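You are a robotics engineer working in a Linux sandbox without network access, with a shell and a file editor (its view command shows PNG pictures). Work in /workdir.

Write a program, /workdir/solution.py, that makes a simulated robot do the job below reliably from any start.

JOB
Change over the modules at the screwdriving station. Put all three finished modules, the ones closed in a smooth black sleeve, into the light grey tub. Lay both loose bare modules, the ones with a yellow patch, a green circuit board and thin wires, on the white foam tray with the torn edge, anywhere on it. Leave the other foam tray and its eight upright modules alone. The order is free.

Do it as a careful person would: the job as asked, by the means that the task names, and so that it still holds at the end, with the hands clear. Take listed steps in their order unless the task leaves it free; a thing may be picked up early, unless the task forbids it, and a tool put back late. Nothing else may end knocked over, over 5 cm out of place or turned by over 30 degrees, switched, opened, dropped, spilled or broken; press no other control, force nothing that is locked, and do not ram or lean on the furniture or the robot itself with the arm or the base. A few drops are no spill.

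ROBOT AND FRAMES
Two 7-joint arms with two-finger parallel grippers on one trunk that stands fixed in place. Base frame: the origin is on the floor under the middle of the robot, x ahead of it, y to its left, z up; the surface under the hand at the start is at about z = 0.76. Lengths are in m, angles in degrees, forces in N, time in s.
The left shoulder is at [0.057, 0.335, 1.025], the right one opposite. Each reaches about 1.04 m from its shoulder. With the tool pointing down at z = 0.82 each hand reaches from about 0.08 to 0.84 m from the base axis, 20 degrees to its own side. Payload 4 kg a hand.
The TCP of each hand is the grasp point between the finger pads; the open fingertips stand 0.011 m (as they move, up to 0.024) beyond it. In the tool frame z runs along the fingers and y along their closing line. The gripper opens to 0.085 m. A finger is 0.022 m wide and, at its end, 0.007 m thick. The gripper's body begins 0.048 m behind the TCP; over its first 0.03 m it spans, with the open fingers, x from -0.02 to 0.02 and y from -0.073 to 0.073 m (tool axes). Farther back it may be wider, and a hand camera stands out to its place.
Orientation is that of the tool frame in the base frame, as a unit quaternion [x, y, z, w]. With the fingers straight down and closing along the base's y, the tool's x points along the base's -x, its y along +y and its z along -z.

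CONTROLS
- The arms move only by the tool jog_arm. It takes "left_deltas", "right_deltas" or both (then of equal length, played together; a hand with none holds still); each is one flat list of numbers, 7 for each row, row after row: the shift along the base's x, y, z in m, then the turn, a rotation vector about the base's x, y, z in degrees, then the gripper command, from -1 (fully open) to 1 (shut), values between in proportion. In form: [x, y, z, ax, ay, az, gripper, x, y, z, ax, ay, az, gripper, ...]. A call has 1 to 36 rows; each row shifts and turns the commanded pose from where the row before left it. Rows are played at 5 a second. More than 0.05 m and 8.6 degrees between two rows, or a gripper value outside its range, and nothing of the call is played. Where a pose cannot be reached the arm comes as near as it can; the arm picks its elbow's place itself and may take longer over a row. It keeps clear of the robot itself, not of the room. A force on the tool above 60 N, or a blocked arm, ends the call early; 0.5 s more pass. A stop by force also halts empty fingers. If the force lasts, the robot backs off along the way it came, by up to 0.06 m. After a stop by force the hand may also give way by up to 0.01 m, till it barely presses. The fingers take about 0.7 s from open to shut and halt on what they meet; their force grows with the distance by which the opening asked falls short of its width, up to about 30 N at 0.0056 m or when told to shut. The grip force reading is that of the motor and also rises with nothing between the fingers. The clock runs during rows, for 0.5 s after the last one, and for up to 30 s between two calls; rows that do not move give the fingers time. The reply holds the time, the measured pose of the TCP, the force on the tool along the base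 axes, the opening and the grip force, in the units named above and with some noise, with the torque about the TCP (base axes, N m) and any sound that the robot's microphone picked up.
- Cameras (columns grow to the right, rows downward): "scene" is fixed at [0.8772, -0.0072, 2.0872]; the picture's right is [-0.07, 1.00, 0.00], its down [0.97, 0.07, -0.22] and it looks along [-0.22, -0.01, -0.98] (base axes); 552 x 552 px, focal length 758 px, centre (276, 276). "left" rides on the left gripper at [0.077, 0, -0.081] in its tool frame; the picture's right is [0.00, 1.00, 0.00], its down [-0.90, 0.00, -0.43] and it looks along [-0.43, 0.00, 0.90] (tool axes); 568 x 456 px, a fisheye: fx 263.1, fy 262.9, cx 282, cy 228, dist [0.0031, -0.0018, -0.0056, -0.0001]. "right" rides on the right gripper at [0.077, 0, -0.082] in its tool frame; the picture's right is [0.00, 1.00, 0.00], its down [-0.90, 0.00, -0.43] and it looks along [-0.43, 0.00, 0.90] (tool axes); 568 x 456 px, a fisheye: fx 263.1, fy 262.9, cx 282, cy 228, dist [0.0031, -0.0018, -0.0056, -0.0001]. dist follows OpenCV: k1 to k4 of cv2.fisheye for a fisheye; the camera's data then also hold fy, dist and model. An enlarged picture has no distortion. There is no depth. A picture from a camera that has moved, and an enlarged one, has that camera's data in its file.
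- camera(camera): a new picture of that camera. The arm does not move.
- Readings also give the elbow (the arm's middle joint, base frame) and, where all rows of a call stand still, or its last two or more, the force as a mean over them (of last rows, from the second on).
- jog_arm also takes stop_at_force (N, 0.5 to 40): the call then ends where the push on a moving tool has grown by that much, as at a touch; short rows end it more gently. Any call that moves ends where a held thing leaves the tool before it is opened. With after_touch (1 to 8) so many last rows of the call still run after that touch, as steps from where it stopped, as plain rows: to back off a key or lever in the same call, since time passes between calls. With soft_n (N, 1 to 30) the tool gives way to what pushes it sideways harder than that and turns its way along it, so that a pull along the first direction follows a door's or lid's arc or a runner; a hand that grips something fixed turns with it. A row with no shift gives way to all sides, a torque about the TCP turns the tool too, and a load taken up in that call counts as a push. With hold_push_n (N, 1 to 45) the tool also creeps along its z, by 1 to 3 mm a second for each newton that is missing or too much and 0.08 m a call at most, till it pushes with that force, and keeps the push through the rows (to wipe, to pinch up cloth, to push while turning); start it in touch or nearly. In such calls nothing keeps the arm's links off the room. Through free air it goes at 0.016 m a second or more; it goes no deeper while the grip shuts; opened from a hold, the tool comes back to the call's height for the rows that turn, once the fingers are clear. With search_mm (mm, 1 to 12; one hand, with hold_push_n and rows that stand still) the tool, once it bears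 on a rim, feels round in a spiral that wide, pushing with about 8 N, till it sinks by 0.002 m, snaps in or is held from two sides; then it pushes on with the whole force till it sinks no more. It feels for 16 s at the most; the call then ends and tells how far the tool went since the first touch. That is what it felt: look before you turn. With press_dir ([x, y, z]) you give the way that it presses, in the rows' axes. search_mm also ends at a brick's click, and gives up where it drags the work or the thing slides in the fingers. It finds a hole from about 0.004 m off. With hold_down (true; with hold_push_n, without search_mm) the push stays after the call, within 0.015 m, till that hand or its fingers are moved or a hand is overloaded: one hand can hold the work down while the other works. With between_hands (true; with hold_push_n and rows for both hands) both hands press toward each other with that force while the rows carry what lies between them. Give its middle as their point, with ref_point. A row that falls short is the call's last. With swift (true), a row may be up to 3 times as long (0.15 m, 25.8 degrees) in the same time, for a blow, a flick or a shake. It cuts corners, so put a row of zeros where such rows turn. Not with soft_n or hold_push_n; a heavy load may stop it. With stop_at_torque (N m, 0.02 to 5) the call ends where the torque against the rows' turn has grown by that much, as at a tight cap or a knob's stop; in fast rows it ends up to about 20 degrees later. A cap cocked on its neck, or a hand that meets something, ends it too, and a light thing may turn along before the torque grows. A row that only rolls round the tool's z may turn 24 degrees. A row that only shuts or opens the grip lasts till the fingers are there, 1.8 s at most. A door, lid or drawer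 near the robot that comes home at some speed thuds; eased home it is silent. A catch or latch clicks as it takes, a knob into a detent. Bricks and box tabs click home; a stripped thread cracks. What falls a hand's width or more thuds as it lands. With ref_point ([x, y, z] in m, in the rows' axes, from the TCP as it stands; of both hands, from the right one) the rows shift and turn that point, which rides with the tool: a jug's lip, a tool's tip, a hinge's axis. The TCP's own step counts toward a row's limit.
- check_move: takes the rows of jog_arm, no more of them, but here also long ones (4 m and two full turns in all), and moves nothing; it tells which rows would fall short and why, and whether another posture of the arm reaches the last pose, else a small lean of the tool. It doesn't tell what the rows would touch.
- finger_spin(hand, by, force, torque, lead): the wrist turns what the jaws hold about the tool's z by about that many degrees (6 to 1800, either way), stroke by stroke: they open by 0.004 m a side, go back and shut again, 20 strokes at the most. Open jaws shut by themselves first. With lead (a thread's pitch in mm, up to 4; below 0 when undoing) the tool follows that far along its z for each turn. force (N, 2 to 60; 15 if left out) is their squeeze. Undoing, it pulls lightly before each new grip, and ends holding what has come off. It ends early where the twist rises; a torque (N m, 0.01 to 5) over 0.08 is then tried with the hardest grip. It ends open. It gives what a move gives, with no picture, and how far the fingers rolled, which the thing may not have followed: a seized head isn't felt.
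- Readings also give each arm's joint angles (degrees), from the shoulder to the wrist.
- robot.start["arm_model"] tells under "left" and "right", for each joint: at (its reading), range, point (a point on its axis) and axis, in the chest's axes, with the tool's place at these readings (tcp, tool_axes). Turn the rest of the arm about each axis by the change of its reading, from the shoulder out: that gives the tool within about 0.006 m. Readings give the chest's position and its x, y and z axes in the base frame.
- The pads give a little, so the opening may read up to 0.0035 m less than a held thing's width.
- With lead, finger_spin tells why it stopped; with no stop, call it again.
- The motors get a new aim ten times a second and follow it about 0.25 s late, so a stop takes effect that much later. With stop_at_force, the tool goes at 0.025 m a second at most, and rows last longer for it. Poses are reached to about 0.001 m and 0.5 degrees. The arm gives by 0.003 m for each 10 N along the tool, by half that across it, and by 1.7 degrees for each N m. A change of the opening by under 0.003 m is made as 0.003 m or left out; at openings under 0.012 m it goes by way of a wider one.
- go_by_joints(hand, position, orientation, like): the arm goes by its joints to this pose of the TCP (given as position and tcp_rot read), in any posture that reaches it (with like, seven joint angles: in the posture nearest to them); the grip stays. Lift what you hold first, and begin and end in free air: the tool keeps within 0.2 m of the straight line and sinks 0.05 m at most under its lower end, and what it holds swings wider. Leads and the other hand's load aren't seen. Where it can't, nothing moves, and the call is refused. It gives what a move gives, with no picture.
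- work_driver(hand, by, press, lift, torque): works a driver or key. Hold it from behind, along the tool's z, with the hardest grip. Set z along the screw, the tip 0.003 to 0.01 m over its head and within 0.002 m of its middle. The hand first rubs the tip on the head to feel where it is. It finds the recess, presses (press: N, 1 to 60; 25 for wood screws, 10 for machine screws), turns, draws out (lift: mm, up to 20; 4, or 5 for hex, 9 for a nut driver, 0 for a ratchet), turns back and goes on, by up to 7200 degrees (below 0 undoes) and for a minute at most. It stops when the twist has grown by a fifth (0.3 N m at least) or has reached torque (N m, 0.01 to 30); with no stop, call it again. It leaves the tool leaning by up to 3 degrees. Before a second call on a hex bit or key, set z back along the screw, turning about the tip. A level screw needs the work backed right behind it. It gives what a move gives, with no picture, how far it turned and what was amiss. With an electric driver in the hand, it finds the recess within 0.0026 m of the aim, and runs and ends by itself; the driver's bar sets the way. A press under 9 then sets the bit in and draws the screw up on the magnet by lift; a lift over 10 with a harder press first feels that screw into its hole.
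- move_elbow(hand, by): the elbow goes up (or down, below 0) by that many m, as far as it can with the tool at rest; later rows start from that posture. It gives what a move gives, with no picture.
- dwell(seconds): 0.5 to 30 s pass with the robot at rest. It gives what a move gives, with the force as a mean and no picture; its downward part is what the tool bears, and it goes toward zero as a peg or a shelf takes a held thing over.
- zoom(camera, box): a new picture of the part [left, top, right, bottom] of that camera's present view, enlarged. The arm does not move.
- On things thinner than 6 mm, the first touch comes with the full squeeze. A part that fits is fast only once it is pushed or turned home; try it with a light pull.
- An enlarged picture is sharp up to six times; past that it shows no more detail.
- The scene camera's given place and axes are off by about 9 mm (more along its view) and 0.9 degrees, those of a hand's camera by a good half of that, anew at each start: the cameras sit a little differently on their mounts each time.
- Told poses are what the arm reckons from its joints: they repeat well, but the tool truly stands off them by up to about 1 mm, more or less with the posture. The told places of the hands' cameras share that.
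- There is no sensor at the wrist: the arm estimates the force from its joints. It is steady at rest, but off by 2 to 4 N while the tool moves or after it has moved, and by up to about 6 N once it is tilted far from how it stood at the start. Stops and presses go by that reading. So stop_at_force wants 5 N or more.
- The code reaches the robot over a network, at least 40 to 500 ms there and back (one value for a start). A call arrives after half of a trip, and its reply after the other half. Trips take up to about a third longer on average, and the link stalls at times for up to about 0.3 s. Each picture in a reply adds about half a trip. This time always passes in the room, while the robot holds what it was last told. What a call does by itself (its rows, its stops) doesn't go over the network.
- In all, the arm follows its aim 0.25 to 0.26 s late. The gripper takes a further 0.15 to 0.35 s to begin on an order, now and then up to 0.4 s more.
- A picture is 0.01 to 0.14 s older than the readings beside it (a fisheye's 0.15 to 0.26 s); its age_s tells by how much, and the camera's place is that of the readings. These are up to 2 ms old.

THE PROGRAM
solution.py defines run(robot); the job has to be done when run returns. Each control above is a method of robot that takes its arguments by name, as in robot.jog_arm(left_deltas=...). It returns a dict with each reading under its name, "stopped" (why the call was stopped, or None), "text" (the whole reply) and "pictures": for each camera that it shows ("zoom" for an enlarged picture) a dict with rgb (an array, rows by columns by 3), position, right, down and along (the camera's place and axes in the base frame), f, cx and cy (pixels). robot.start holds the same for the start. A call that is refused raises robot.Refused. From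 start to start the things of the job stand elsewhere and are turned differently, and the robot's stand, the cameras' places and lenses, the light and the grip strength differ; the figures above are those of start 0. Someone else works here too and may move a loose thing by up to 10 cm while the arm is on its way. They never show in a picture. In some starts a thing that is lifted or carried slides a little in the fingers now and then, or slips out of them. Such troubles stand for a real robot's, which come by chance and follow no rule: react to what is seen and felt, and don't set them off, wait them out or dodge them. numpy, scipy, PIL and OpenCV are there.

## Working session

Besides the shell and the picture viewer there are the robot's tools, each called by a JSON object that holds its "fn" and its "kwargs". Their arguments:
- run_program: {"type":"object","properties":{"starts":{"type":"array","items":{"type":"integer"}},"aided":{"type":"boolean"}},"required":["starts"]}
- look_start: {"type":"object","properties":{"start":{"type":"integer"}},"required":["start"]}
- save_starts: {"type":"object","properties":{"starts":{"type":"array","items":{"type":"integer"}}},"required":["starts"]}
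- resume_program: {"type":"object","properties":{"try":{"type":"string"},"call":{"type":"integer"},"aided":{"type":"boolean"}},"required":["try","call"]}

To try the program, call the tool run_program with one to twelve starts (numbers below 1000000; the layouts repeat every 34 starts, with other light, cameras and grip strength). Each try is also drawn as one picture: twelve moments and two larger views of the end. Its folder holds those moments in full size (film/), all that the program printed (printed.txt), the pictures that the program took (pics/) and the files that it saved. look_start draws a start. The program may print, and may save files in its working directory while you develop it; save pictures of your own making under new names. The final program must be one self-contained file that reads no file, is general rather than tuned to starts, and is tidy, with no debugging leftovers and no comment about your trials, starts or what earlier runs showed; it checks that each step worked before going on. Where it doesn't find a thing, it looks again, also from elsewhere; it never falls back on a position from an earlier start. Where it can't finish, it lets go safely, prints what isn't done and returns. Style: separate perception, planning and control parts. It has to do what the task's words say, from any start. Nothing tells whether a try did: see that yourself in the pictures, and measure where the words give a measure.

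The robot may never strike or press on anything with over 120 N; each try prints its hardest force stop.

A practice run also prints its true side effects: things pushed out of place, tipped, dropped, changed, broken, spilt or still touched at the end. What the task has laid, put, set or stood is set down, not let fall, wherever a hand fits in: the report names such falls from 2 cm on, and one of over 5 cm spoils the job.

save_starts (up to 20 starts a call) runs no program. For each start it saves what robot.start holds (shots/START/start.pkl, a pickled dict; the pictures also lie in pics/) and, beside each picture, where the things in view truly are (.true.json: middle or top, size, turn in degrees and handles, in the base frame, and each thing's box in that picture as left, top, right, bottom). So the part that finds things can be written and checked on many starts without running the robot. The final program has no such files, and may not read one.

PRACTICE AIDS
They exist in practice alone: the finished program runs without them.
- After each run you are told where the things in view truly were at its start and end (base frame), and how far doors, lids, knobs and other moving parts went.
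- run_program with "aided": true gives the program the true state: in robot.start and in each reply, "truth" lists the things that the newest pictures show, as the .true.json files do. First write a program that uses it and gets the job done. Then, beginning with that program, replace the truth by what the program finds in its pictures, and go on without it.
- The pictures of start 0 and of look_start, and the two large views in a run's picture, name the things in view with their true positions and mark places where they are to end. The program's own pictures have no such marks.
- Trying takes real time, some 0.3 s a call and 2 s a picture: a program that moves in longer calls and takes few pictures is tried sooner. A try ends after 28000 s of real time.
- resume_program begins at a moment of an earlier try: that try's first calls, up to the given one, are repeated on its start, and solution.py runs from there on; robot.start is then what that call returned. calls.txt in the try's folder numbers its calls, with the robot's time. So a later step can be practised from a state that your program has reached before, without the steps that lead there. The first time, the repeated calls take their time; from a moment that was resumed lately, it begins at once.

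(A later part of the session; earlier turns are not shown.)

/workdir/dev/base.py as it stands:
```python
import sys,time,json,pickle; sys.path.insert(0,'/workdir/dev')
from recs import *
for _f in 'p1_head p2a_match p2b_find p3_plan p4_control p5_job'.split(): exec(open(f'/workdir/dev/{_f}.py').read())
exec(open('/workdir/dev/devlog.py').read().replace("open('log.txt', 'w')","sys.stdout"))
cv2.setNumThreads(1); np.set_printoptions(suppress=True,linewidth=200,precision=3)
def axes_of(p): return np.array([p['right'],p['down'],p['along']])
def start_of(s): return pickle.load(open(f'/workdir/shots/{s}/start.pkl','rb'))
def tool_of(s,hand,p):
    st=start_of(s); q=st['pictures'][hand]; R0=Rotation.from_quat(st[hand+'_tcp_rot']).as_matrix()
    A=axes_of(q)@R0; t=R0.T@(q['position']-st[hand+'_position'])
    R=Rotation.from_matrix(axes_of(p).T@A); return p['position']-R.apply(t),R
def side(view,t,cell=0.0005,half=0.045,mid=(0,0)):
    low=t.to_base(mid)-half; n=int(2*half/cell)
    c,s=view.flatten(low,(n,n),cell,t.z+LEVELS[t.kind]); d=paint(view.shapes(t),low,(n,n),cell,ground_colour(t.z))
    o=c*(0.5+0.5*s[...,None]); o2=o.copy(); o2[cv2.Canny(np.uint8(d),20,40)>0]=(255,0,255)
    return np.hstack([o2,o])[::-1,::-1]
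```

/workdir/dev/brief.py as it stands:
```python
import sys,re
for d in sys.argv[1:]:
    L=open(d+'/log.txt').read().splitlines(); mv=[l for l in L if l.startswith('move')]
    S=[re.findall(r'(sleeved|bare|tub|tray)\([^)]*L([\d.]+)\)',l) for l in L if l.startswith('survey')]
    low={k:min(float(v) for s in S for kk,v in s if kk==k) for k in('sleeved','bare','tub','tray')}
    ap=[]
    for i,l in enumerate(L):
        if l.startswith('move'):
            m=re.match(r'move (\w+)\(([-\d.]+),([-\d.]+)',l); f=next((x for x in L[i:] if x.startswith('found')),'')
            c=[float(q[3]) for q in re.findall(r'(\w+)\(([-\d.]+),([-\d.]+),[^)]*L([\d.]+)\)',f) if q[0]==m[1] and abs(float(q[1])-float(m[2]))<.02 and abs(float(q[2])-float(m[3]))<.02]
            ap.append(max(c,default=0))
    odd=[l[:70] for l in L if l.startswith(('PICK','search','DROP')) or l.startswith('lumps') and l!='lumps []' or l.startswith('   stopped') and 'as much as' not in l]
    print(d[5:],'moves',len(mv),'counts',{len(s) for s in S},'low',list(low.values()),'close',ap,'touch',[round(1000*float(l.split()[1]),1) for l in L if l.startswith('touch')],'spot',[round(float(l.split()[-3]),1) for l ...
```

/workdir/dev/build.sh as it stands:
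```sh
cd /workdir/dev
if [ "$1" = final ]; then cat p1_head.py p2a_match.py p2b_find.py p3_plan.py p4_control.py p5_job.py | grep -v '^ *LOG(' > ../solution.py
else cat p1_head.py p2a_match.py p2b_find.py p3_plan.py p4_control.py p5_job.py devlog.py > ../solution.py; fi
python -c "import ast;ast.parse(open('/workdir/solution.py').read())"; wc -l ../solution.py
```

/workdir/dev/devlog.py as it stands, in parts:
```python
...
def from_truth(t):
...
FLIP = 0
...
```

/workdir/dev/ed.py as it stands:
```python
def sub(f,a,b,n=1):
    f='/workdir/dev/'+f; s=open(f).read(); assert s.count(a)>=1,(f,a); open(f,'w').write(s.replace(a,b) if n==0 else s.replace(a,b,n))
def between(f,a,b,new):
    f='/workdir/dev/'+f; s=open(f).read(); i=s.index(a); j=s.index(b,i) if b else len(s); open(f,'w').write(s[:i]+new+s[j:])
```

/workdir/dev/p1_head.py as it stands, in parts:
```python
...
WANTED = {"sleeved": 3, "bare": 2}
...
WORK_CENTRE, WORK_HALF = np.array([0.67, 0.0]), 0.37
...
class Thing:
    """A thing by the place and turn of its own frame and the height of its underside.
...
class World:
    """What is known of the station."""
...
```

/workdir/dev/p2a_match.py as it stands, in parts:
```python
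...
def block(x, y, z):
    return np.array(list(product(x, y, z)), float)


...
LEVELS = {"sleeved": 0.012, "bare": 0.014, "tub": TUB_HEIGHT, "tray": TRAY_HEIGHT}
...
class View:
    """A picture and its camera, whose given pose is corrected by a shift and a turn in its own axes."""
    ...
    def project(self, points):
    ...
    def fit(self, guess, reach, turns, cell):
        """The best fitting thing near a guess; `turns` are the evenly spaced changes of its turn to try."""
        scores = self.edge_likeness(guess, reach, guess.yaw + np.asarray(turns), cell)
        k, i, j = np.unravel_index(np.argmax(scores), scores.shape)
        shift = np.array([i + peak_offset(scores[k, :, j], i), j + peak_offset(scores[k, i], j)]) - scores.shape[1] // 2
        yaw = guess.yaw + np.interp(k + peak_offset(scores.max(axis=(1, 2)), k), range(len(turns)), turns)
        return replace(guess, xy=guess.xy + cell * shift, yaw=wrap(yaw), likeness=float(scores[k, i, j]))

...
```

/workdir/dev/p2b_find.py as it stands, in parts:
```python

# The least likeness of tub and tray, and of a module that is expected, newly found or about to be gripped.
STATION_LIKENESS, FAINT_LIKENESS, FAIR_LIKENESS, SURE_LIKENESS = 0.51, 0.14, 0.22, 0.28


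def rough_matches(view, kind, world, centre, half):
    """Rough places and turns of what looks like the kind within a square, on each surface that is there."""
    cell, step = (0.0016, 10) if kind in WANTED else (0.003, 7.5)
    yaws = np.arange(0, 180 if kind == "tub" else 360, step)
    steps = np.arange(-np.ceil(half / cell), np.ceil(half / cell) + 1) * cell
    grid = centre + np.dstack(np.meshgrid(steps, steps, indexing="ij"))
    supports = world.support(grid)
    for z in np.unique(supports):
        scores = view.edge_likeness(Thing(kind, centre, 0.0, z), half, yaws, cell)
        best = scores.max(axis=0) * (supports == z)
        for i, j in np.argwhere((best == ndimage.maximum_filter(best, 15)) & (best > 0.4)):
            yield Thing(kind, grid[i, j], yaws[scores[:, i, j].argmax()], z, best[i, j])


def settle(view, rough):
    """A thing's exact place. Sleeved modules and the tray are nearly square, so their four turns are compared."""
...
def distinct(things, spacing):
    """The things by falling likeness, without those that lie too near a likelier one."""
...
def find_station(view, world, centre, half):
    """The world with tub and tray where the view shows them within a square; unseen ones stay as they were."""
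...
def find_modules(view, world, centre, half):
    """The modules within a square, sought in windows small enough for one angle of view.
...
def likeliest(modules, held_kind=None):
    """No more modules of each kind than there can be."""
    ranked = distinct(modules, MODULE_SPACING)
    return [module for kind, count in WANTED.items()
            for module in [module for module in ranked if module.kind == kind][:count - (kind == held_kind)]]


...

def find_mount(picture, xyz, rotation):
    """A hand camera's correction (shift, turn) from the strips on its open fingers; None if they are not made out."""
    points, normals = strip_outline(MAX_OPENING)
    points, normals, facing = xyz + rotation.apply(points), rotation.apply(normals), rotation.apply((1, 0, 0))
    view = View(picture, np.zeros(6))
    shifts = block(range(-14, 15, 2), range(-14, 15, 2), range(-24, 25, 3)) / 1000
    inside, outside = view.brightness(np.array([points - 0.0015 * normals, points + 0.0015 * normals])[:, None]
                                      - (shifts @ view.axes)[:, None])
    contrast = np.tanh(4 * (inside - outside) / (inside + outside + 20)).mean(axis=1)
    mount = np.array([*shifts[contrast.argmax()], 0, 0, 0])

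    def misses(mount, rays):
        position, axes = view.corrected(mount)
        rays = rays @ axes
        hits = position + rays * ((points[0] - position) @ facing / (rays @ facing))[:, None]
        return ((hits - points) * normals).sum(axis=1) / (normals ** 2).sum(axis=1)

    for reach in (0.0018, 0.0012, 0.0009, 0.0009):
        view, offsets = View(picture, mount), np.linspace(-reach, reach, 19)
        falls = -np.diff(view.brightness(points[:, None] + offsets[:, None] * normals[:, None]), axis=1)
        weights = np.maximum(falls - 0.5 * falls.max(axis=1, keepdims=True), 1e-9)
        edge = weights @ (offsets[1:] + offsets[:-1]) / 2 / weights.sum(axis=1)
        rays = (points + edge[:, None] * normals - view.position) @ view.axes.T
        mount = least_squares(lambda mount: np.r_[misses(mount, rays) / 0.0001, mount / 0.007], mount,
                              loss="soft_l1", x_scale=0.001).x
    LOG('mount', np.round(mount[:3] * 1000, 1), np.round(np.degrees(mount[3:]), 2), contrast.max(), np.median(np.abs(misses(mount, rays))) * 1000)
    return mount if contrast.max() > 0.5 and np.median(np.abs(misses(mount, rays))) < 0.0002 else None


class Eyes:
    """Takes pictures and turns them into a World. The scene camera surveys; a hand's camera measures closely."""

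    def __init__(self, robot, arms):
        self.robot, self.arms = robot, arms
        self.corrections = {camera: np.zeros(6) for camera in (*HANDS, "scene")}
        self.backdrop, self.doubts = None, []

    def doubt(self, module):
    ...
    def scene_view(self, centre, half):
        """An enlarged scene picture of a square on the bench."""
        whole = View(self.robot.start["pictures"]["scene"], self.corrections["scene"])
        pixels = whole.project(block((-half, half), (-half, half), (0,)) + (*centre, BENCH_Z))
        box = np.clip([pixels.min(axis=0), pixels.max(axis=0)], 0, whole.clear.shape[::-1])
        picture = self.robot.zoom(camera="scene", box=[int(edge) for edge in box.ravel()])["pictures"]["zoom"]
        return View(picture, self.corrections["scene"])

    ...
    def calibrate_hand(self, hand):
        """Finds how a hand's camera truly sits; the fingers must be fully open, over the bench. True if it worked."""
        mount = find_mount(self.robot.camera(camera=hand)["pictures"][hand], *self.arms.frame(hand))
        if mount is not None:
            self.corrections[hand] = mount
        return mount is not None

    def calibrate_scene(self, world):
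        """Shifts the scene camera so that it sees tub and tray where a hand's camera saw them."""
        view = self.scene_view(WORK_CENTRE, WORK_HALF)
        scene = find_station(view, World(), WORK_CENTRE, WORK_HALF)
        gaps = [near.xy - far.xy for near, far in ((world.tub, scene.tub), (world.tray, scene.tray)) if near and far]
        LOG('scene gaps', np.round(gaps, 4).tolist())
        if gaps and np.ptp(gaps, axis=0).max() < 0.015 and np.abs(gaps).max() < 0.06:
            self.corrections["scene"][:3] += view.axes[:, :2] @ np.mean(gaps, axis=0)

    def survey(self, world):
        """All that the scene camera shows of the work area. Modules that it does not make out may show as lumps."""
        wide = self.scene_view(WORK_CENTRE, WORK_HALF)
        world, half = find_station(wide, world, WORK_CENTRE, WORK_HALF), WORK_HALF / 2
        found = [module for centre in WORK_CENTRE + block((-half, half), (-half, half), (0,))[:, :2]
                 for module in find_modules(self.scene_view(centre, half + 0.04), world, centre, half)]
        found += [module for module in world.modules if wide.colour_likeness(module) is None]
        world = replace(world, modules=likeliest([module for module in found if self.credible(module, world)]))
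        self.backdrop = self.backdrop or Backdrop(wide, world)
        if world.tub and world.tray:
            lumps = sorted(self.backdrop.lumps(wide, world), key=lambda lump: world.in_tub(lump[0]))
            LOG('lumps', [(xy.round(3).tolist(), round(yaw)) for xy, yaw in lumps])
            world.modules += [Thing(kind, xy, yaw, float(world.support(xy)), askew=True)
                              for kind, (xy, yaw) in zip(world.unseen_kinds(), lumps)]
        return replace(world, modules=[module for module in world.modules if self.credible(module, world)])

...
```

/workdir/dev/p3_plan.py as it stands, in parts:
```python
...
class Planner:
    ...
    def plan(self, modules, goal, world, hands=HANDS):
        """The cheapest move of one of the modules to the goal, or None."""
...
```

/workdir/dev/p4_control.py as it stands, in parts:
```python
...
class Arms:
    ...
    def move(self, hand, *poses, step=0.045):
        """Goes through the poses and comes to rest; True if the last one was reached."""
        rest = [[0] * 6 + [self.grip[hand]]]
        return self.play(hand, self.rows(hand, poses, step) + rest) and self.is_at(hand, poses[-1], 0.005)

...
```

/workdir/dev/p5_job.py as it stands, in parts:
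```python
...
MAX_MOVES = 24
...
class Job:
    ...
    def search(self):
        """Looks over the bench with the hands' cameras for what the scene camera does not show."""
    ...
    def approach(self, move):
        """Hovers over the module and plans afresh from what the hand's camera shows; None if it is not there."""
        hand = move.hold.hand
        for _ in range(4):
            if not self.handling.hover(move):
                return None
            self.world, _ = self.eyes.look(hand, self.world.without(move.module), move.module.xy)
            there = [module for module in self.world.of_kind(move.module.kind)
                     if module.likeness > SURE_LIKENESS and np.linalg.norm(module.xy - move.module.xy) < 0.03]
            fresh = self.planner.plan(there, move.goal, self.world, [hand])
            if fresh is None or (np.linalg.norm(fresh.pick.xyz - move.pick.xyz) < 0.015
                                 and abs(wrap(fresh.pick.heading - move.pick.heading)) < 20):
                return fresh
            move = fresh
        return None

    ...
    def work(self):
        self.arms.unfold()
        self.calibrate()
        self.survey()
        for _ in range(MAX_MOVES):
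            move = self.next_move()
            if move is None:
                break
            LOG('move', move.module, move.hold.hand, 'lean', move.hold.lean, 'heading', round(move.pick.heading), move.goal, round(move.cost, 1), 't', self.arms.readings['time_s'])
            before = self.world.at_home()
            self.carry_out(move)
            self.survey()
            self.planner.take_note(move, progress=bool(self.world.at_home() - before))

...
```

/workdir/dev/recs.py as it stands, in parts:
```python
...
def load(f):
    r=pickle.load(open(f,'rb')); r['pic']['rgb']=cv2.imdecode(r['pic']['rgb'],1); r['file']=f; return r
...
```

```bash
cd /workdir && cat > dev/moves.sh <<'E'
for d in "$@"; do echo "== $d"; grep -h '^FLIP\|^move\|^REGROUP\|^PICK\|left the tool\|^search\|^lumps \[(' $d/log.txt | sed 's/stopped: stopped in row//; s/; the commanded.*one//; s/,z0.7[0-9]*//; s/the held thing left the tool/SLIP/;s/ t [0-9.]*$//;s/^move //;s/heading /h/;s/lean /l/' | cut -c1-100 | tr '\n' '|'; echo; done
E
python dev/brief.py runs/025_* | sed 's/touch.*spot/spot/' | cut -c1-260; bash dev/moves.sh runs/025_start{68,71,74,79,81}
```

```text
025_start44 moves 5 counts {7} low [0.36, 0.26, 0.62, 0.55] close [0.73, 0.37, 0.61, 0.41, 0.51] spot [0.2, 0.3, 0.9, 0.1, 0.1] []
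025_start68 moves 14 counts {5, 6, 7} low [0.0, 0.0, 0.7, 0.52] close [0.77, 0, 0, 0, 0, 0, 0, 0.54, 0, 0, 0, 0, 0.45, 0] spot [0.2, 0.9, 6.6, 0.0, 0.1] ['PICK FAILED -0.0005', 'PICK FAILED -0.0003', 'lumps [([0.812, 0.077], -164)]', 'PICK FAILED 0.0002', 'lum
025_start71 moves 8 counts {7} low [0.27, 0.26, 0.69, 0.62] close [0, 0.68, 0.69, 0.43, 0.63, 0.49, 0.58, 0.58] spot [0.2, 0.2, 0.5, 0.0, 0.7] ['   stopped: stopped in row 8 (left hand): the held thing left the tool', '   stopped: stopped in row 9 (right hand)
025_start72 moves 5 counts {7} low [0.48, 0.32, 0.69, 0.59] close [0.76, 0.47, 0.63, 0.57, 0.49] spot [0.2, 0.2, 0.3, 0.0, 0.1] []
025_start73 moves 5 counts {7} low [0.57, 0.35, 0.66, 0.56] close [0.75, 0.58, 0.66, 0.4, 0.45] spot [0.4, 0.2, 0.3, 0.1, 0.1] []
025_start74 moves 6 counts {7} low [0.38, 0.36, 0.72, 0.61] close [0, 0.7, 0.52, 0.65, 0.6, 0.46] spot [0.2, 0.2, 0.4, 0.0, 0.1] []
025_start75 moves 5 counts {7} low [0.31, 0.23, 0.7, 0.64] close [0.74, 0.48, 0.64, 0.45, 0.53] spot [0.2, 0.2, 0.3, 0.1, 0.1] []
025_start77 moves 5 counts {7} low [0.51, 0.32, 0.83, 0.59] close [0.71, 0.42, 0.64, 0.49, 0.46] spot [0.2, 0.3, 0.8, 0.1, 0.1] []
025_start79 moves 6 counts {7} low [0.43, 0.31, 0.7, 0.62] close [0.72, 0.71, 0.63, 0.56, 0.47, 0.43] spot [0.3, 0.2, 0.2, 0.1, 0.0] ['PICK FAILED -0.0006']
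025_start81 moves 6 counts {7} low [0.36, 0.32, 0.7, 0.62] close [0.75, 0.55, 0.63, 0.48, 0, 0.5] spot [0.2, 0.2, 0.3, 0.0, 0.1] []
025_start82 moves 5 counts {7} low [0.5, 0.31, 0.82, 0.64] close [0.78, 0.46, 0.64, 0.49, 0.52] spot [0.2, 0.2, 0.2, 0.0, 0.1] []
025_start85 moves 6 counts {7} low [0.54, 0.25, 0.8, 0.61] close [0.72, 0.76, 0.53, 0.63, 0.43, 0.54] spot [0.2, 0.3, 0.3, 0.1, 0.1] ['   stopped: stopped in row 6 (left hand): the held thing left the tool']
== runs/025_start68
sleeved(0.6534,-0.0495,131.9,L0.55) left l24 h-48 layout 0.2|sleeved(0.8802,-0.1659,-87.0,L0.48) right l36 h3 layout 2.7|sleeved(0.9438,-0.1169,-86.8,L0.30) right l39 h3 tub floor 2.5|sleeved(0.8139,0.0825,-87.1,L0.38) left l0 h-72 righting 8.0|PICK FAILED -0.0005|sleeved(0.8139,0.0825,-87.1,L0.38) right l0 h63 righting 8.7|PICK FAILED -0.0003|lumps [([0.812, 0.077], -164)]|bare(0.8123,0.0773,-163.7,L0.00)* right l0 h16 righting 6.5|PICK FAILED 0.0002|lumps [([0.812, 0.077], -163)]|bare(0.8122,0.0774,-163.0,L0.00)* left l-21 h-28 righting 9.5|PICK FAILED 0.0013|lumps [([0.812, 0.077], -163)]|bare(0.5797,0.0347,-153.6,L0.40) right l36 h26 tray 0.3|lumps [([0.812, 0.077], -163)]|bare(0.8122,0.0774,-163.0,L0.00)* right l0 h17 righting 9.5|PICK FAILED 0.0006|lumps [([0.812, 0.077], -163)]|bare(0.8122,0.0774,-163.0,L0.00)* left l0 h-28 righting 11.3|PICK FAILED 0.0002|lumps [([0.812, 0.078], -167)]|bare(0.8120,0.0780,-166.7,L0.00)* left l-21 h-17 righting 11.5|PICK FAILED -0.0008|lumps [([0.812, 0.078], -168)]|sleeved(0.8517,0.0779,-85.0,L0.44) left l0 h-70 righting 8.6|PICK FAILED 0.0002|lumps [([0.812, 0.078], -167)]|search [sleeved(0.8326,0.1355,179.4,L0.64), sleeved(0.8517,0.0779,-84.9,z0.764,L0.44), sleeved(0.801|bare(0.6336,0.1613,103.6,L0.38) right l33 h104 tray 1.1|lumps [([0.812, 0.077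], -163)]|sleeved(0.8517,0.0779,-84.9,L0.43) left l0 h-40 righting 10.2|PICK FAILED -0.0004|lumps [([0.839, 0.074], -99)]|search [sleeved(0.8326,0.1355,179.4,L0.64), sleeved(0.8343,0.0858,-85.2,z0.764,L0.38), sleeved(0.800|
== runs/025_start71
sleeved(0.6377,-0.1280,-57.2,L0.61) left l24 h-57 layout 0.2|sleeved(0.6920,-0.1799,-53.9,L0.55) left l24 h-54 layout 0.2|    8 (left hand): SLIP|sleeved(0.7207,-0.0810,-34.7,L0.48) left l24 h-35 layout 0.2|sleeved(0.9053,-0.1668,-92.8,L0.28) right l39 h-3 layout 1.6|sleeved(0.8390,-0.2081,-93.4,L0.37) right l30 h-3 layout 2.5|bare(0.6649,0.0827,-158.5,L0.47) right l27 h22 tray 0.1|bare(0.6120,-0.0125,-96.2,L0.45) right l30 h84 tray 0.8|    9 (right hand): SLIP|bare(0.6748,-0.0534,-124.8,L0.44) right l30 h55 tray 0.4|
== runs/025_start74
sleeved(0.6152,-0.0754,-66.0,L0.70) left l24 h-66 layout 0.4|sleeved(0.6457,-0.0200,-71.9,L0.65) left l24 h-72 layout 0.5|sleeved(0.8670,-0.1510,-90.7,L0.41) right l33 h-1 layout 1.5|sleeved(0.8013,-0.1934,-90.9,L0.49) right l30 h-1 layout 1.9|bare(0.5336,-0.0055,-112.9,L0.54) right l24 h67 tray 0.2|bare(0.5985,0.1553,95.6,L0.46) right l24 h96 tray 0.6|
== runs/025_start79
sleeved(0.5560,-0.1693,-92.4,L0.75) left l30 h-92 layout 0.9|PICK FAILED -0.0006|sleeved(0.5507,-0.2310,-95.2,L0.75) left l30 h-95 layout 0.9|sleeved(0.8254,-0.2955,-96.5,L0.54) right l30 h-6 layout 1.4|sleeved(0.8951,-0.2593,-96.9,L0.43) right l30 h-7 layout 1.4|bare(0.7279,-0.1387,9.4,L0.42) right l24 h9 tray 0.1|bare(0.7317,0.1058,-88.8,L0.38) right l42 h91 tray 1.5|
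== runs/025_start81
sleeved(0.6312,-0.2024,166.3,L0.68) left l24 h-14 layout 0.4|sleeved(0.8119,-0.2163,83.7,L0.37) right l30 h-6 layout 1.4|sleeved(0.7445,-0.2498,-94.9,L0.47) right l30 h-5 layout 1.6|bare(0.5359,0.1198,-177.9,L0.51) right l24 h2 tray 0.3|bare(0.5183,-0.1325,100.8,L0.49) left l45 h-79 tray 1.1|bare(0.5530,-0.0744,99.9,L0.48) right l24 h100 tray 1.0|
```

```bash
cd /workdir && grep -v '^lumps \[\]' runs/025_start68/log.txt | grep -v '^  \[[0-9]*\] scene$' | sed 's/bare([^)]*),\? \?//g; s/the force on the tool changed.*got//; s/sleeved/s/g; s/,z0.760//g' | grep -v '^found \[\]' | cut -c1-290 | head -52
```

```text
  [0] left TRUTH [s(0.8588,-0.1532,-87.0,z0.774,L0.00), tub(0.8160,0.1020,-87.0,L0.00), s(0.9208,-0.1062,-87.0,z0.774,L0.00), s(0.6405,-0.0378,132.0,L0.00), tray(0.8695,-0.1230,-1.0,L0.00), ]
mount [ 2.1 -0.5  5.2] [-0.82 -0.37 -0.61] 0.913 0.0451
  [1] left TRUTH [s(0.8588,-0.1532,-87.0,z0.774,L0.00), tub(0.8160,0.1020,-87.0,L0.00), s(0.9208,-0.1062,-87.0,z0.774,L0.00), s(0.6405,-0.0378,132.0,L0.00), tray(0.8695,-0.1230,-1.0,L0.00), ]
station tub(0.8160,0.1030,93.0,L0.71) tray(0.8700,-0.1241,-0.6,L0.66)
  [2] right TRUTH [s(0.8588,-0.1532,-87.0,z0.774,L0.00), tub(0.8160,0.1020,-87.0,L0.00), s(0.9208,-0.1062,-87.0,z0.774,L0.00), s(0.6405,-0.0378,132.0,L0.00), tray(0.8695,-0.1230,-1.0,L0.00), ]
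mount [-2.4 -1.  11.3] [-0.22  0.06 -0.08] 0.911 0.066
  [3] right TRUTH [s(0.8588,-0.1532,-87.0,z0.774,L0.00), tub(0.8160,0.1020,-87.0,L0.00), s(0.9208,-0.1062,-87.0,z0.774,L0.00), s(0.6405,-0.0378,132.0,L0.00), tray(0.8695,-0.1230,-1.0,L0.00), ]
station tub(0.8137,0.1015,93.0,L0.70) tray(0.8671,-0.1242,-0.6,L0.66)
  [4] scene TRUTH [s(0.8588,-0.1532,-87.0,z0.774,L0.00), tub(0.8160,0.1020,-87.0,L0.00), s(0.9208,-0.1062,-87.0,z0.774,L0.00), s(0.6405,-0.0378,132.0,L0.00), tray(0.8695,-0.1230,-1.0,L0.00), ]
scene gaps []
  [5] scene TRUTH [s(0.8588,-0.1532,-87.0,z0.774,L0.00), tub(0.8160,0.1020,-87.0,L0.00), s(0.9208,-0.1062,-87.0,z0.774,L0.00), s(0.6405,-0.0378,132.0,L0.00), tray(0.8695,-0.1230,-1.0,L0.00), ]
  [6] scene TRUTH [s(0.8588,-0.1532,-87.0,z0.774,L0.00), tub(0.8160,0.1020,-87.0,L0.00), s(0.9208,-0.1062,-87.0,z0.774,L0.00), s(0.6405,-0.0378,132.0,L0.00), tray(0.8695,-0.1230,-1.0,L0.00), ]
found [s(0.6534,-0.0495,131.9,L0.55)]
  [7] scene TRUTH [s(0.8588,-0.1532,-87.0,z0.774,L0.00), tub(0.8160,0.1020,-87.0,L0.00), s(0.9208,-0.1062,-87.0,z0.774,L0.00), s(0.6405,-0.0378,132.0,L0.00), tray(0.8695,-0.1230,-1.0,L0.00), ]
found [s(0.8802,-0.1659,-87.0,z0.774,L0.47), s(0.9515,-0.1172,-87.3,L0.36)]
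  [9] scene TRUTH [s(0.8588,-0.1532,-87.0,z0.774,L0.00), tub(0.8160,0.1020,-87.0,L0.00), s(0.9208,-0.1062,-87.0,z0.774,L0.00), s(0.6405,-0.0378,132.0,L0.00), tray(0.8695,-0.1230,-1.0,L0.00), ]
survey [s(0.6534,-0.0495,131.9,L0.55), s(0.8802,-0.1659,-87.0,z0.774,L0.47), s(0.9515,-0.1172,-87.3,L0.36), ] tub(0.8137,0.1015,93.0,L0.70) tray(0.8671,-0.1242,-0.6,L0.66)
move s(0.6534,-0.0495,131.9,L0.55) left lean 24 heading -48 layout 0.2 t 38.2
  [10] left TRUTH [s(0.8588,-0.1532,-87.0,z0.774,L0.00), tub(0.8160,0.1020,-87.0,L0.00), s(0.9208,-0.1062,-87.0,z0.774,L0.00), s(0.6405,-0.0378,132.0,L0.00), tray(0.8695,-0.1230,-1.0,L0.00), ]
found [s(0.6403,-0.0368,132.0,L0.77)]
  [11] left TRUTH [s(0.8588,-0.1532,-87.0,z0.774,L0.00), tub(0.8160,0.1020,-87.0,L0.00), s(0.9208,-0.1062,-87.0,z0.774,L0.00), s(0.6405,-0.0378,132.0,L0.00), tray(0.8695,-0.1230,-1.0,L0.00), ]
found [s(0.6405,-0.0374,131.9,L0.76)]
grip 0.0353 0.0354
  [12] left TRUTH [s(0.8588,-0.1532,-87.0,z0.774,L0.00), tub(0.8160,0.1020,-87.0,L0.00), s(0.9208,-0.1062,-87.0,z0.774,L0.00), s(0.7528,0.1232,-177.0,z0.806,L0.00), tray(0.8695,-0.1230,-1.0,L0.00), ]
held s(0.7524,0.1236,-176.5,z0.806,L0.56)
spot layout s(0.8141,0.1281,-177.0,z0.764,L0.00) 0.1972 slid -0.0003
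   stopped: stopped in row 16 (left hand):  t 92.4
touch -0.0 True
  [13] scene TRUTH [s(0.8588,-0.1532,-87.0,z0.774,L0.00), tub(0.8150,0.1050,-88.0,L0.00), s(0.9208,-0.1062,-87.0,z0.774,L0.00), s(0.8148,0.1419,179.0,z0.764,L0.00), tray(0.8695,-0.1230,-1.0,L0.00), ]
  [14] scene TRUTH [s(0.8588,-0.1532,-87.0,z0.774,L0.00), tub(0.8150,0.1050,-88.0,L0.00), s(0.9208,-0.1062,-87.0,z0.774,L0.00), s(0.8148,0.1419,179.0,z0.764,L0.00), tray(0.8695,-0.1230,-1.0,L0.00), ]
  [15] scene TRUTH [s(0.8588,-0.1532,-87.0,z0.774,L0.00), tub(0.8150,0.1050,-88.0,L0.00), s(0.9208,-0.1062,-87.0,z0.774,L0.00), s(0.8148,0.1419,179.0,z0.764,L0.00), tray(0.8695,-0.1230,-1.0,L0.00), ]
found [s(0.8802,-0.1659,-87.6,z0.774,L0.48), s(0.9515,-0.1172,-87.0,L0.36), s(0.8802,-0.1659,-87.0,z0.774,L0.48), s(0.9515,-0.1172,-87.3,L0.36)]
  [17] scene TRUTH [s(0.8588,-0.1532,-87.0,z0.774,L0.00), tub(0.8150,0.1050,-88.0,L0.00), s(0.9208,-0.1062,-87.0,z0.774,L0.00), s(0.8148,0.1419,179.0,z0.764,L0.00), tray(0.8695,-0.1230,-1.0,L0.00), ]
found [s(0.8321,0.1356,179.6,z0.764,L0.64)]
survey [s(0.8321,0.1356,179.6,z0.764,L0.64), s(0.8802,-0.1659,-87.0,z0.774,L0.48), s(0.9515,-0.1172,-87.3,L0.36), ] tub(0.8155,0.1032,93.0,L0.89) tray(0.8671,-0.1242,-0.6,L0.66)
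move s(0.8802,-0.1659,-87.0,z0.774,L0.48) right lean 36 heading 3 layout 2.7 t 110.2
  [18] right TRUTH [s(0.8588,-0.1532,-87.0,z0.774,L0.00), tub(0.8150,0.1050,-88.0,L0.00), s(0.9208,-0.1062,-87.0,z0.774,L0.00), s(0.8148,0.1419,179.0,z0.764,L0.00), tray(0.8695,-0.1230,-1.0,L0.00), ]
found [s(0.8581,-0.1531,-87.3,z0.774,L0.61), s(0.9190,-0.1104,94.1,z0.774,L0.24)]
  [19] right TRUTH [s(0.8588,-0.1532,-87.0,z0.774,L0.00), tub(0.8150,0.1050,-88.0,L0.00), s(0.9208,-0.1062,-87.0,z0.774,L0.00), s(0.8148,0.1419,179.0,z0.764,L0.00), tray(0.8695,-0.1230,-1.0,L0.00), ]
found [s(0.9186,-0.1110,91.8,z0.774,L0.25), s(0.8580,-0.1537,-86.6,z0.774,L0.59), s(0.9186,-0.1111,92.5,z0.774,L0.25)]
grip 0.0392 0.039
  [20] right TRUTH [s(0.7776,0.0778,-84.0,z0.797,L0.00), tub(0.8150,0.1050,-88.0,L0.00), s(0.9208,-0.1062,-87.0,z0.774,L0.00), s(0.8148,0.1419,179.0,z0.764,L0.00), tray(0.8695,-0.1230,-1.0,L0.00), ]
held s(0.7775,0.0763,-83.9,z0.805,L0.46)
found [s(0.8138,0.1402,178.2,z0.764,L0.50)]
spot layout s(0.8343,0.0850,-85.0,z0.764,L0.00) 0.9259 slid 0.0013
   stopped: stopped in row 10 (right hand):  t 163.8
   stopped: stopped in row 5 (right hand):  t 165.6
touch 0.0082 True
  [21] scene TRUTH [s(0.8337,0.0848,-85.0,z0.764,L0.00), tub(0.8150,0.1050,-88.0,L0.00), s(0.9208,-0.1062,-87.0,z0.774,L0.00), s(0.8158,0.1409,179.0,z0.764,L0.00), tray(0.8695,-0.1230,-1.0,L0.00), ]
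  [22] scene TRUTH [s(0.8337,0.0848,-85.0,z0.764,L0.00), tub(0.8150,0.1050,-88.0,L0.00), s(0.9208,-0.1062,-87.0,z0.774,L0.00), s(0.8158,0.1409,179.0,z0.764,L0.00), tray(0.8695,-0.1230,-1.0,L0.00), ]
  [23] scene TRUTH [s(0.8337,0.0848,-85.0,z0.764,L0.00), tub(0.8150,0.1050,-88.0,L0.00), s(0.9208,-0.1062,-87.0,z0.774,L0.00), s(0.8158,0.1409,179.0,z0.764,L0.00), tray(0.8695,-0.1230,-1.0,L0.00), ]
found [s(0.9438,-0.1169,-86.8,z0.774,L0.30)]
```

```bash
cd /workdir && cat dev/recs.py && cat > /tmp/t.py <<'E'
exec(open('/workdir/dev/base.py').read())
r=pickle.load(open('/workdir/runs/025_start68/rec_004.pkl','rb')); p=r['pic']; p['rgb']=cv2.imdecode(p['rgb'],1)
print(r['args'],p['rgb'].shape,p['f'])
v=View(p,np.zeros(6))
for kind in ('tub','tray'):
    ro=distinct(rough_matches(v,kind,World(),WORK_CENTRE,WORK_HALF),0.05)[:3]
    print(ro,[settle(v,x) for x in ro])
r=pickle.load(open('/workdir/runs/025_start68/rec_009.pkl','rb')); q=cv2.imdecode(r['pic']['rgb'],1)
H=p['rgb'].shape[0]
cv2.imwrite('/workdir/dev/o.png',np.hstack([p['rgb'],cv2.resize(q,(H,H))])[...,::-1])
E
python /tmp/t.py
```

```text
import pickle,glob,cv2,numpy as np
def load(f):
    r=pickle.load(open(f,'rb')); r['pic']['rgb']=cv2.imdecode(r['pic']['rgb'],1); r['file']=f; return r
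def recs(run,tags=None):
    for f in sorted(glob.glob(f'/workdir/runs/{run}/rec_*.pkl')):
        r=load(f)
        if tags is None or r['tag'] in tags: yield r
def sheet(ims,cols,out,size=None):
    ims=[np.ascontiguousarray(i if i.ndim==3 else np.dstack([i]*3)).astype(np.uint8) for i in ims]
    if size: ims=[cv2.resize(i,size,interpolation=cv2.INTER_AREA if i.shape[1]>size[0] else cv2.INTER_CUBIC) for i in ims]
    h=max(i.shape[0] for i in ims); w=max(i.shape[1] for i in ims)
    W=np.zeros((h*((len(ims)+cols-1)//cols),w*cols,3),np.uint8)
    for k,i in enumerate(ims): W[h*(k//cols):h*(k//cols)+i.shape[0],w*(k%cols):w*(k%cols)+i.shape[1]]=i
    cv2.imwrite(out,W[...,::-1])
{'camera': 'scene', 'box': [0, 15, 552, 552]} (552, 552, 3) 650.6
[tub(0.8350,0.0960,90.0,z0.760,L0.70), tub(0.8650,-0.1320,90.0,z0.760,L0.45)] [tub(0.8350,0.0944,93.0,z0.760,L0.41), tub(0.8675,-0.1308,89.2,z0.760,L0.25)]
[tray(0.8920,-0.1380,0.0,z0.760,L0.63)] [tray(0.8910,-0.1364,0.2,z0.760,L0.48)]
```

View /workdir/dev/o.png

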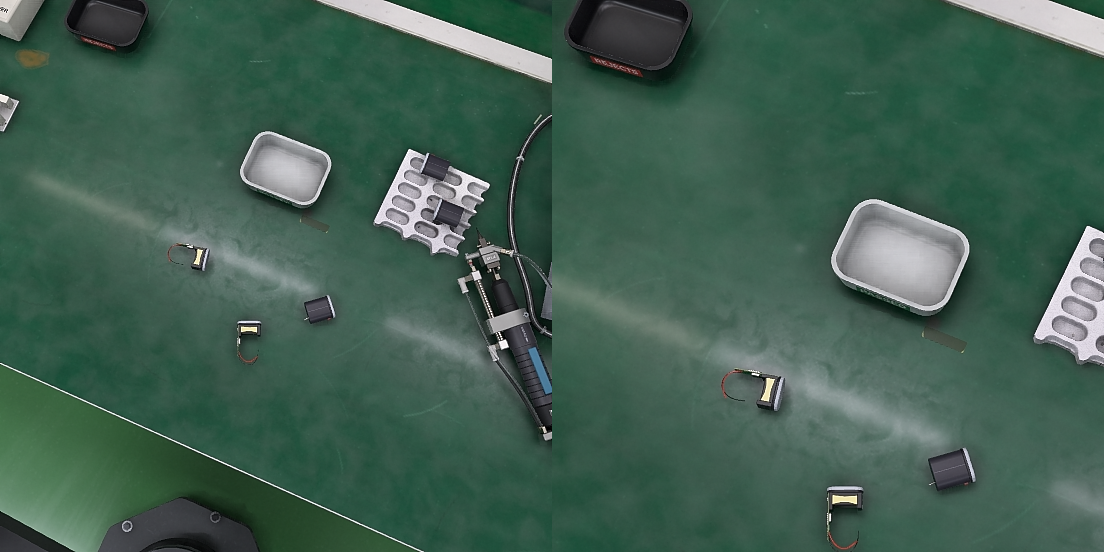

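```bash
cd /workdir && python - <<'E'
exec(open('/workdir/dev/ed.py').read())
between('p2b_find.py','    def calibrate_scene(self, world):','    def survey(self, world):','''    def calibrate_scene(self, world):
        """Finds how the scene camera truly sits, from tub and tray as a hand's camera saw them."""
        picture = self.scene_view(WORK_CENTRE, WORK_HALF).picture
        self.corrections["scene"] = find_scene_mount(picture, [thing for thing in (world.tub, world.tray) if thing])

''')
sub('p2b_find.py','class Eyes:','''def find_scene_mount(picture, things):
    """The least correction (shift, turn) with which the scene camera sees the things at their known places."""
    mount, spread = np.zeros(6), np.array([0.007, 0.007, 0.025, 0.01, 0.01, 0.01])

    def pixels(things, mount):
        middles = np.array([(*thing.xy, thing.z + LEVELS[thing.kind]) for thing in things])
        return View(picture, mount).project(middles).ravel()

    for reach, cell in ((0.08, 0.003), (0.01, 0.0015)):
        fits = [(thing, View(picture, mount).fit(thing, reach, (-2, 0, 2), cell)) for thing in things]
        fits = [(known, seen) for known, seen in fits if seen.likeness > ROUGH_LIKENESS]
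        LOG('scene fits', fits)
        if fits:
            known, seen = zip(*fits)
            target = pixels(seen, mount)
            mount = least_squares(lambda mount: np.r_[pixels(known, mount) - target, mount / spread], mount).x
    return mount


class Eyes:''')
sub('p2b_find.py','def find_mount(','def find_hand_mount(')
sub('p2b_find.py','mount = find_mount(','mount = find_hand_mount(')
sub('p2b_find.py','''# The least likeness of tub and tray, and of a module that is expected, newly found or about to be gripped.
STATION_LIKENESS, FAINT_LIKENESS, FAIR_LIKENESS, SURE_LIKENESS = 0.51, 0.14, 0.22, 0.28
''','''# The least likeness of a first, rough match and of tub and tray.
ROUGH_LIKENESS, STATION_LIKENESS = 0.4, 0.51
# The least likeness of a module that is expected, newly found or about to be gripped.
FAINT_LIKENESS, FAIR_LIKENESS, SURE_LIKENESS = 0.14, 0.22, 0.28
''')
sub('p2b_find.py','(best > 0.4))','(best > ROUGH_LIKENESS))')
E
cat > dev/t10.py <<'E'
exec(open('/workdir/dev/base.py').read())
import re
msgs=[]
LOG=lambda *a: msgs.append(a)
for d in sys.argv[1:]:
    L=open(d+'/log.txt').read().splitlines(); st=[l for l in L if l.startswith('station')][-1]
    things=[Thing(k,np.array([float(x),float(y)]),float(a),likeness=float(l)) for k,x,y,a,l in re.findall(r'(\w+)\(([-\d.]+),([-\d.]+),([-\d.]+),z[\d.]+,L([\d.]+)',st)]
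    old=next(l for l in L if l.startswith('survey')); oldL=re.findall(r'L0(\.\d+)',old)
    oldm=[np.array([float(x),float(y)]) for k,x,y in re.findall(r'(sleeved|bare)\(([-\d.]+),([-\d.]+)',old)]
    R=[load(f'{d}/rec_{k:03d}.pkl') for k in range(4,10)]
    msgs.clear(); t=time.time(); m=find_scene_mount(R[0]['pic'],things); t=time.time()-t
    rough=[round(s.likeness,2) for a in msgs for k,s in a[1]]
    T=[x for x in from_truth(R[0]['truth']) if x.kind in WANTED]
    w=find_station(View(R[1]['pic'],m),World(),WORK_CENTRE,WORK_HALF); half=WORK_HALF/2
    found=likeliest([x for r,c in zip(R[2:],WORK_CENTRE+block((-half,half),(-half,half),(0,))[:,:2]) for x in find_modules(View(r['pic'],m),w,c,half)])
    err=lambda P:max(min(np.linalg.norm(p-x.xy) for x in T) for p in P)*1000
    print(d[-2:],'hand',[x.likeness for x in things],rough,'dz %3.0f'%(m[2]*1000),'old',''.join(oldL),'e%.0f'%err(oldm),'new',''.join(f'{x.likeness:.2f}'[1:] for x in found+[w.tub,w.tray] if x),'e%.0f'%err([x.xy for x in found]),flush=True)
E
(python dev/t10.py runs/025_* runs/024_start52 > /tmp/a.txt 2>&1 &  python dev/t10.py runs/024_start{53,69,70,76,80} runs/019_start{45,46,47,48,49,50,51} > /tmp/b.txt 2>&1; wait); cat /tmp/a.txt /tmp/b.txt
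```

```text
44 hand [0.68, 0.65] [0.61, 0.61, 0.66, 0.6] dz  18 old .71.49.36.49.44.62.55 e5 new .70.48.38.48.44.68.63 e4
68 hand [0.7, 0.66] [0.65, 0.63, 0.66, 0.67] dz  28 old .55.47.36.39.70.66 e33 new .55.47.30.42.24.66.67 e3
71 hand [0.66, 0.63] [0.6, 0.65, 0.66, 0.64] dz  22 old .61.37.27.47.45.69.62 e6 new .60.37.28.47.43.68.63 e5
72 hand [0.72, 0.65] [0.64, 0.62, 0.8, 0.63] dz  11 old .73.53.48.52.47.69.59 e4 new .75.55.48.53.50.80.62 e1
73 hand [0.69, 0.63] [0.69, 0.63, 0.79, 0.59] dz   6 old .74.65.57.48.45.66.56 e4 new .74.66.58.49.45.77.60 e2
74 hand [0.72, 0.65] [0.6, 0.64, 0.72, 0.63] dz   3 old .70.49.38.54.47.73.61 e3 new .69.49.40.54.47.74.62 e3
75 hand [0.73, 0.66] [0.66, 0.7, 0.71, 0.68] dz   9 old .70.52.31.45.23.71.65 e3 new .70.50.31.46.24.72.66 e1
77 hand [0.68, 0.67] [0.69, 0.64, 0.81, 0.62] dz  -9 old .70.66.59.51.48.83.59 e5 new .70.67.60.50.50.84.60 e4
79 hand [0.68, 0.63] [0.59, 0.66, 0.72, 0.64] dz   1 old .75.55.44.42.39.70.62 e5 new .76.54.44.43.40.70.63 e4
81 hand [0.75, 0.61] [0.57, 0.62, 0.68, 0.63] dz   2 old .68.46.36.51.49.71.62 e3 new .68.45.36.49.49.71.62 e3
82 hand [0.7, 0.64] [0.62, 0.68, 0.77, 0.63] dz  -6 old .77.57.50.52.52.82.64 e4 new .76.56.50.54.48.80.63 e2
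85 hand [0.72, 0.64] [0.68, 0.62, 0.78, 0.59] dz  -1 old .74.63.54.48.43.80.61 e3 new .74.63.54.49.43.80.60 e3
52 hand [0.72, 0.66] [0.76, 0.65, 0.88, 0.64] dz  12 old .73.68.64.50.43.73.60 e3 new .73.67.64.53.48.86.64 e2
53 hand [0.68, 0.62] [0.64, 0.65, 0.73, 0.64] dz  -5 old .74.48.42.52.40.79.62 e2 new .74.47.42.53.41.78.61 e2
69 hand [0.74, 0.64] [0.62, 0.65, 0.72, 0.64] dz   1 old .68.57.48.51.44.70.62 e3 new .68.57.48.51.47.76.63 e2
70 hand [0.71, 0.67] [0.52, 0.63, 0.61, 0.65] dz  -9 old .71.42.29.42.36.62.63 e5 new .72.41.29.41.37.63.63 e4
76 hand [0.77, 0.68] [0.76, 0.65, 0.86, 0.66] dz  10 old .75.65.52.51.48.78.60 e6 new .75.65.52.52.50.86.65 e4
80 hand [0.79, 0.65] [0.68, 0.62, 0.8, 0.61] dz   1 old .74.55.50.48.40.79.60 e3 new .75.55.50.49.43.79.61 e2
45 hand [0.62, 0.62] [0.62, 0.65, 0.74, 0.66] dz   6 old .75.54.42.43.41.74.64 e3 new .75.54.42.43.41.78.66 e4
46 hand [0.8, 0.65] [0.63, 0.64, 0.76, 0.66] dz   3 old .78.50.41.46.44.74.65 e5 new .79.51.41.45.45.77.66 e3
47 hand [0.82, 0.65] [0.61, 0.69, 0.73, 0.66] dz  -5 old .59.50.33.48.44.76.67 e3 new .59.50.32.46.44.74.65 e2
48 hand [0.7, 0.66] [0.69, 0.67, 0.79, 0.66] dz   9 old .74.61.49.51.38.76.62 e5 new .74.62.48.51.41.80.65 e4
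49 hand [0.65, 0.66] [0.58, 0.64, 0.72, 0.63] dz  -6 old .68.61.49.47.43.75.65 e6 new .70.60.48.45.42.73.63 e4
50 hand [0.68, 0.66] [0.57, 0.68, 0.65, 0.67] dz   4 old .58.48.29.46.33.66.66 e2 new .57.47.29.46.33.65.66 e3
51 hand [0.76, 0.68] [0.59, 0.62, 0.78, 0.64] dz  17 old .73.57.48.49.37.63.58 e6 new .74.58.49.52.42.80.66 e1
```

```bash
cd /workdir && python - <<'E'
exec(open('/workdir/dev/ed.py').read())
sub('p5_job.py','''            fresh = self.planner.plan(there, move.goal, self.world, [hand])
''','''            needless_turn = move.goal == "turning" and not any(module.face_down for module in there)
            fresh = self.planner.plan(there, "tray" if needless_turn else move.goal, self.world, [hand])
''')
sub('p5_job.py','''        self.survey()
        for _ in range(MAX_MOVES):''','''        self.survey()
        self.search()
        for _ in range(MAX_MOVES):''')
E
bash dev/build.sh; mkdir -p bak4; cp dev/p*.py bak4/
```

```text
1435 ../solution.py
```

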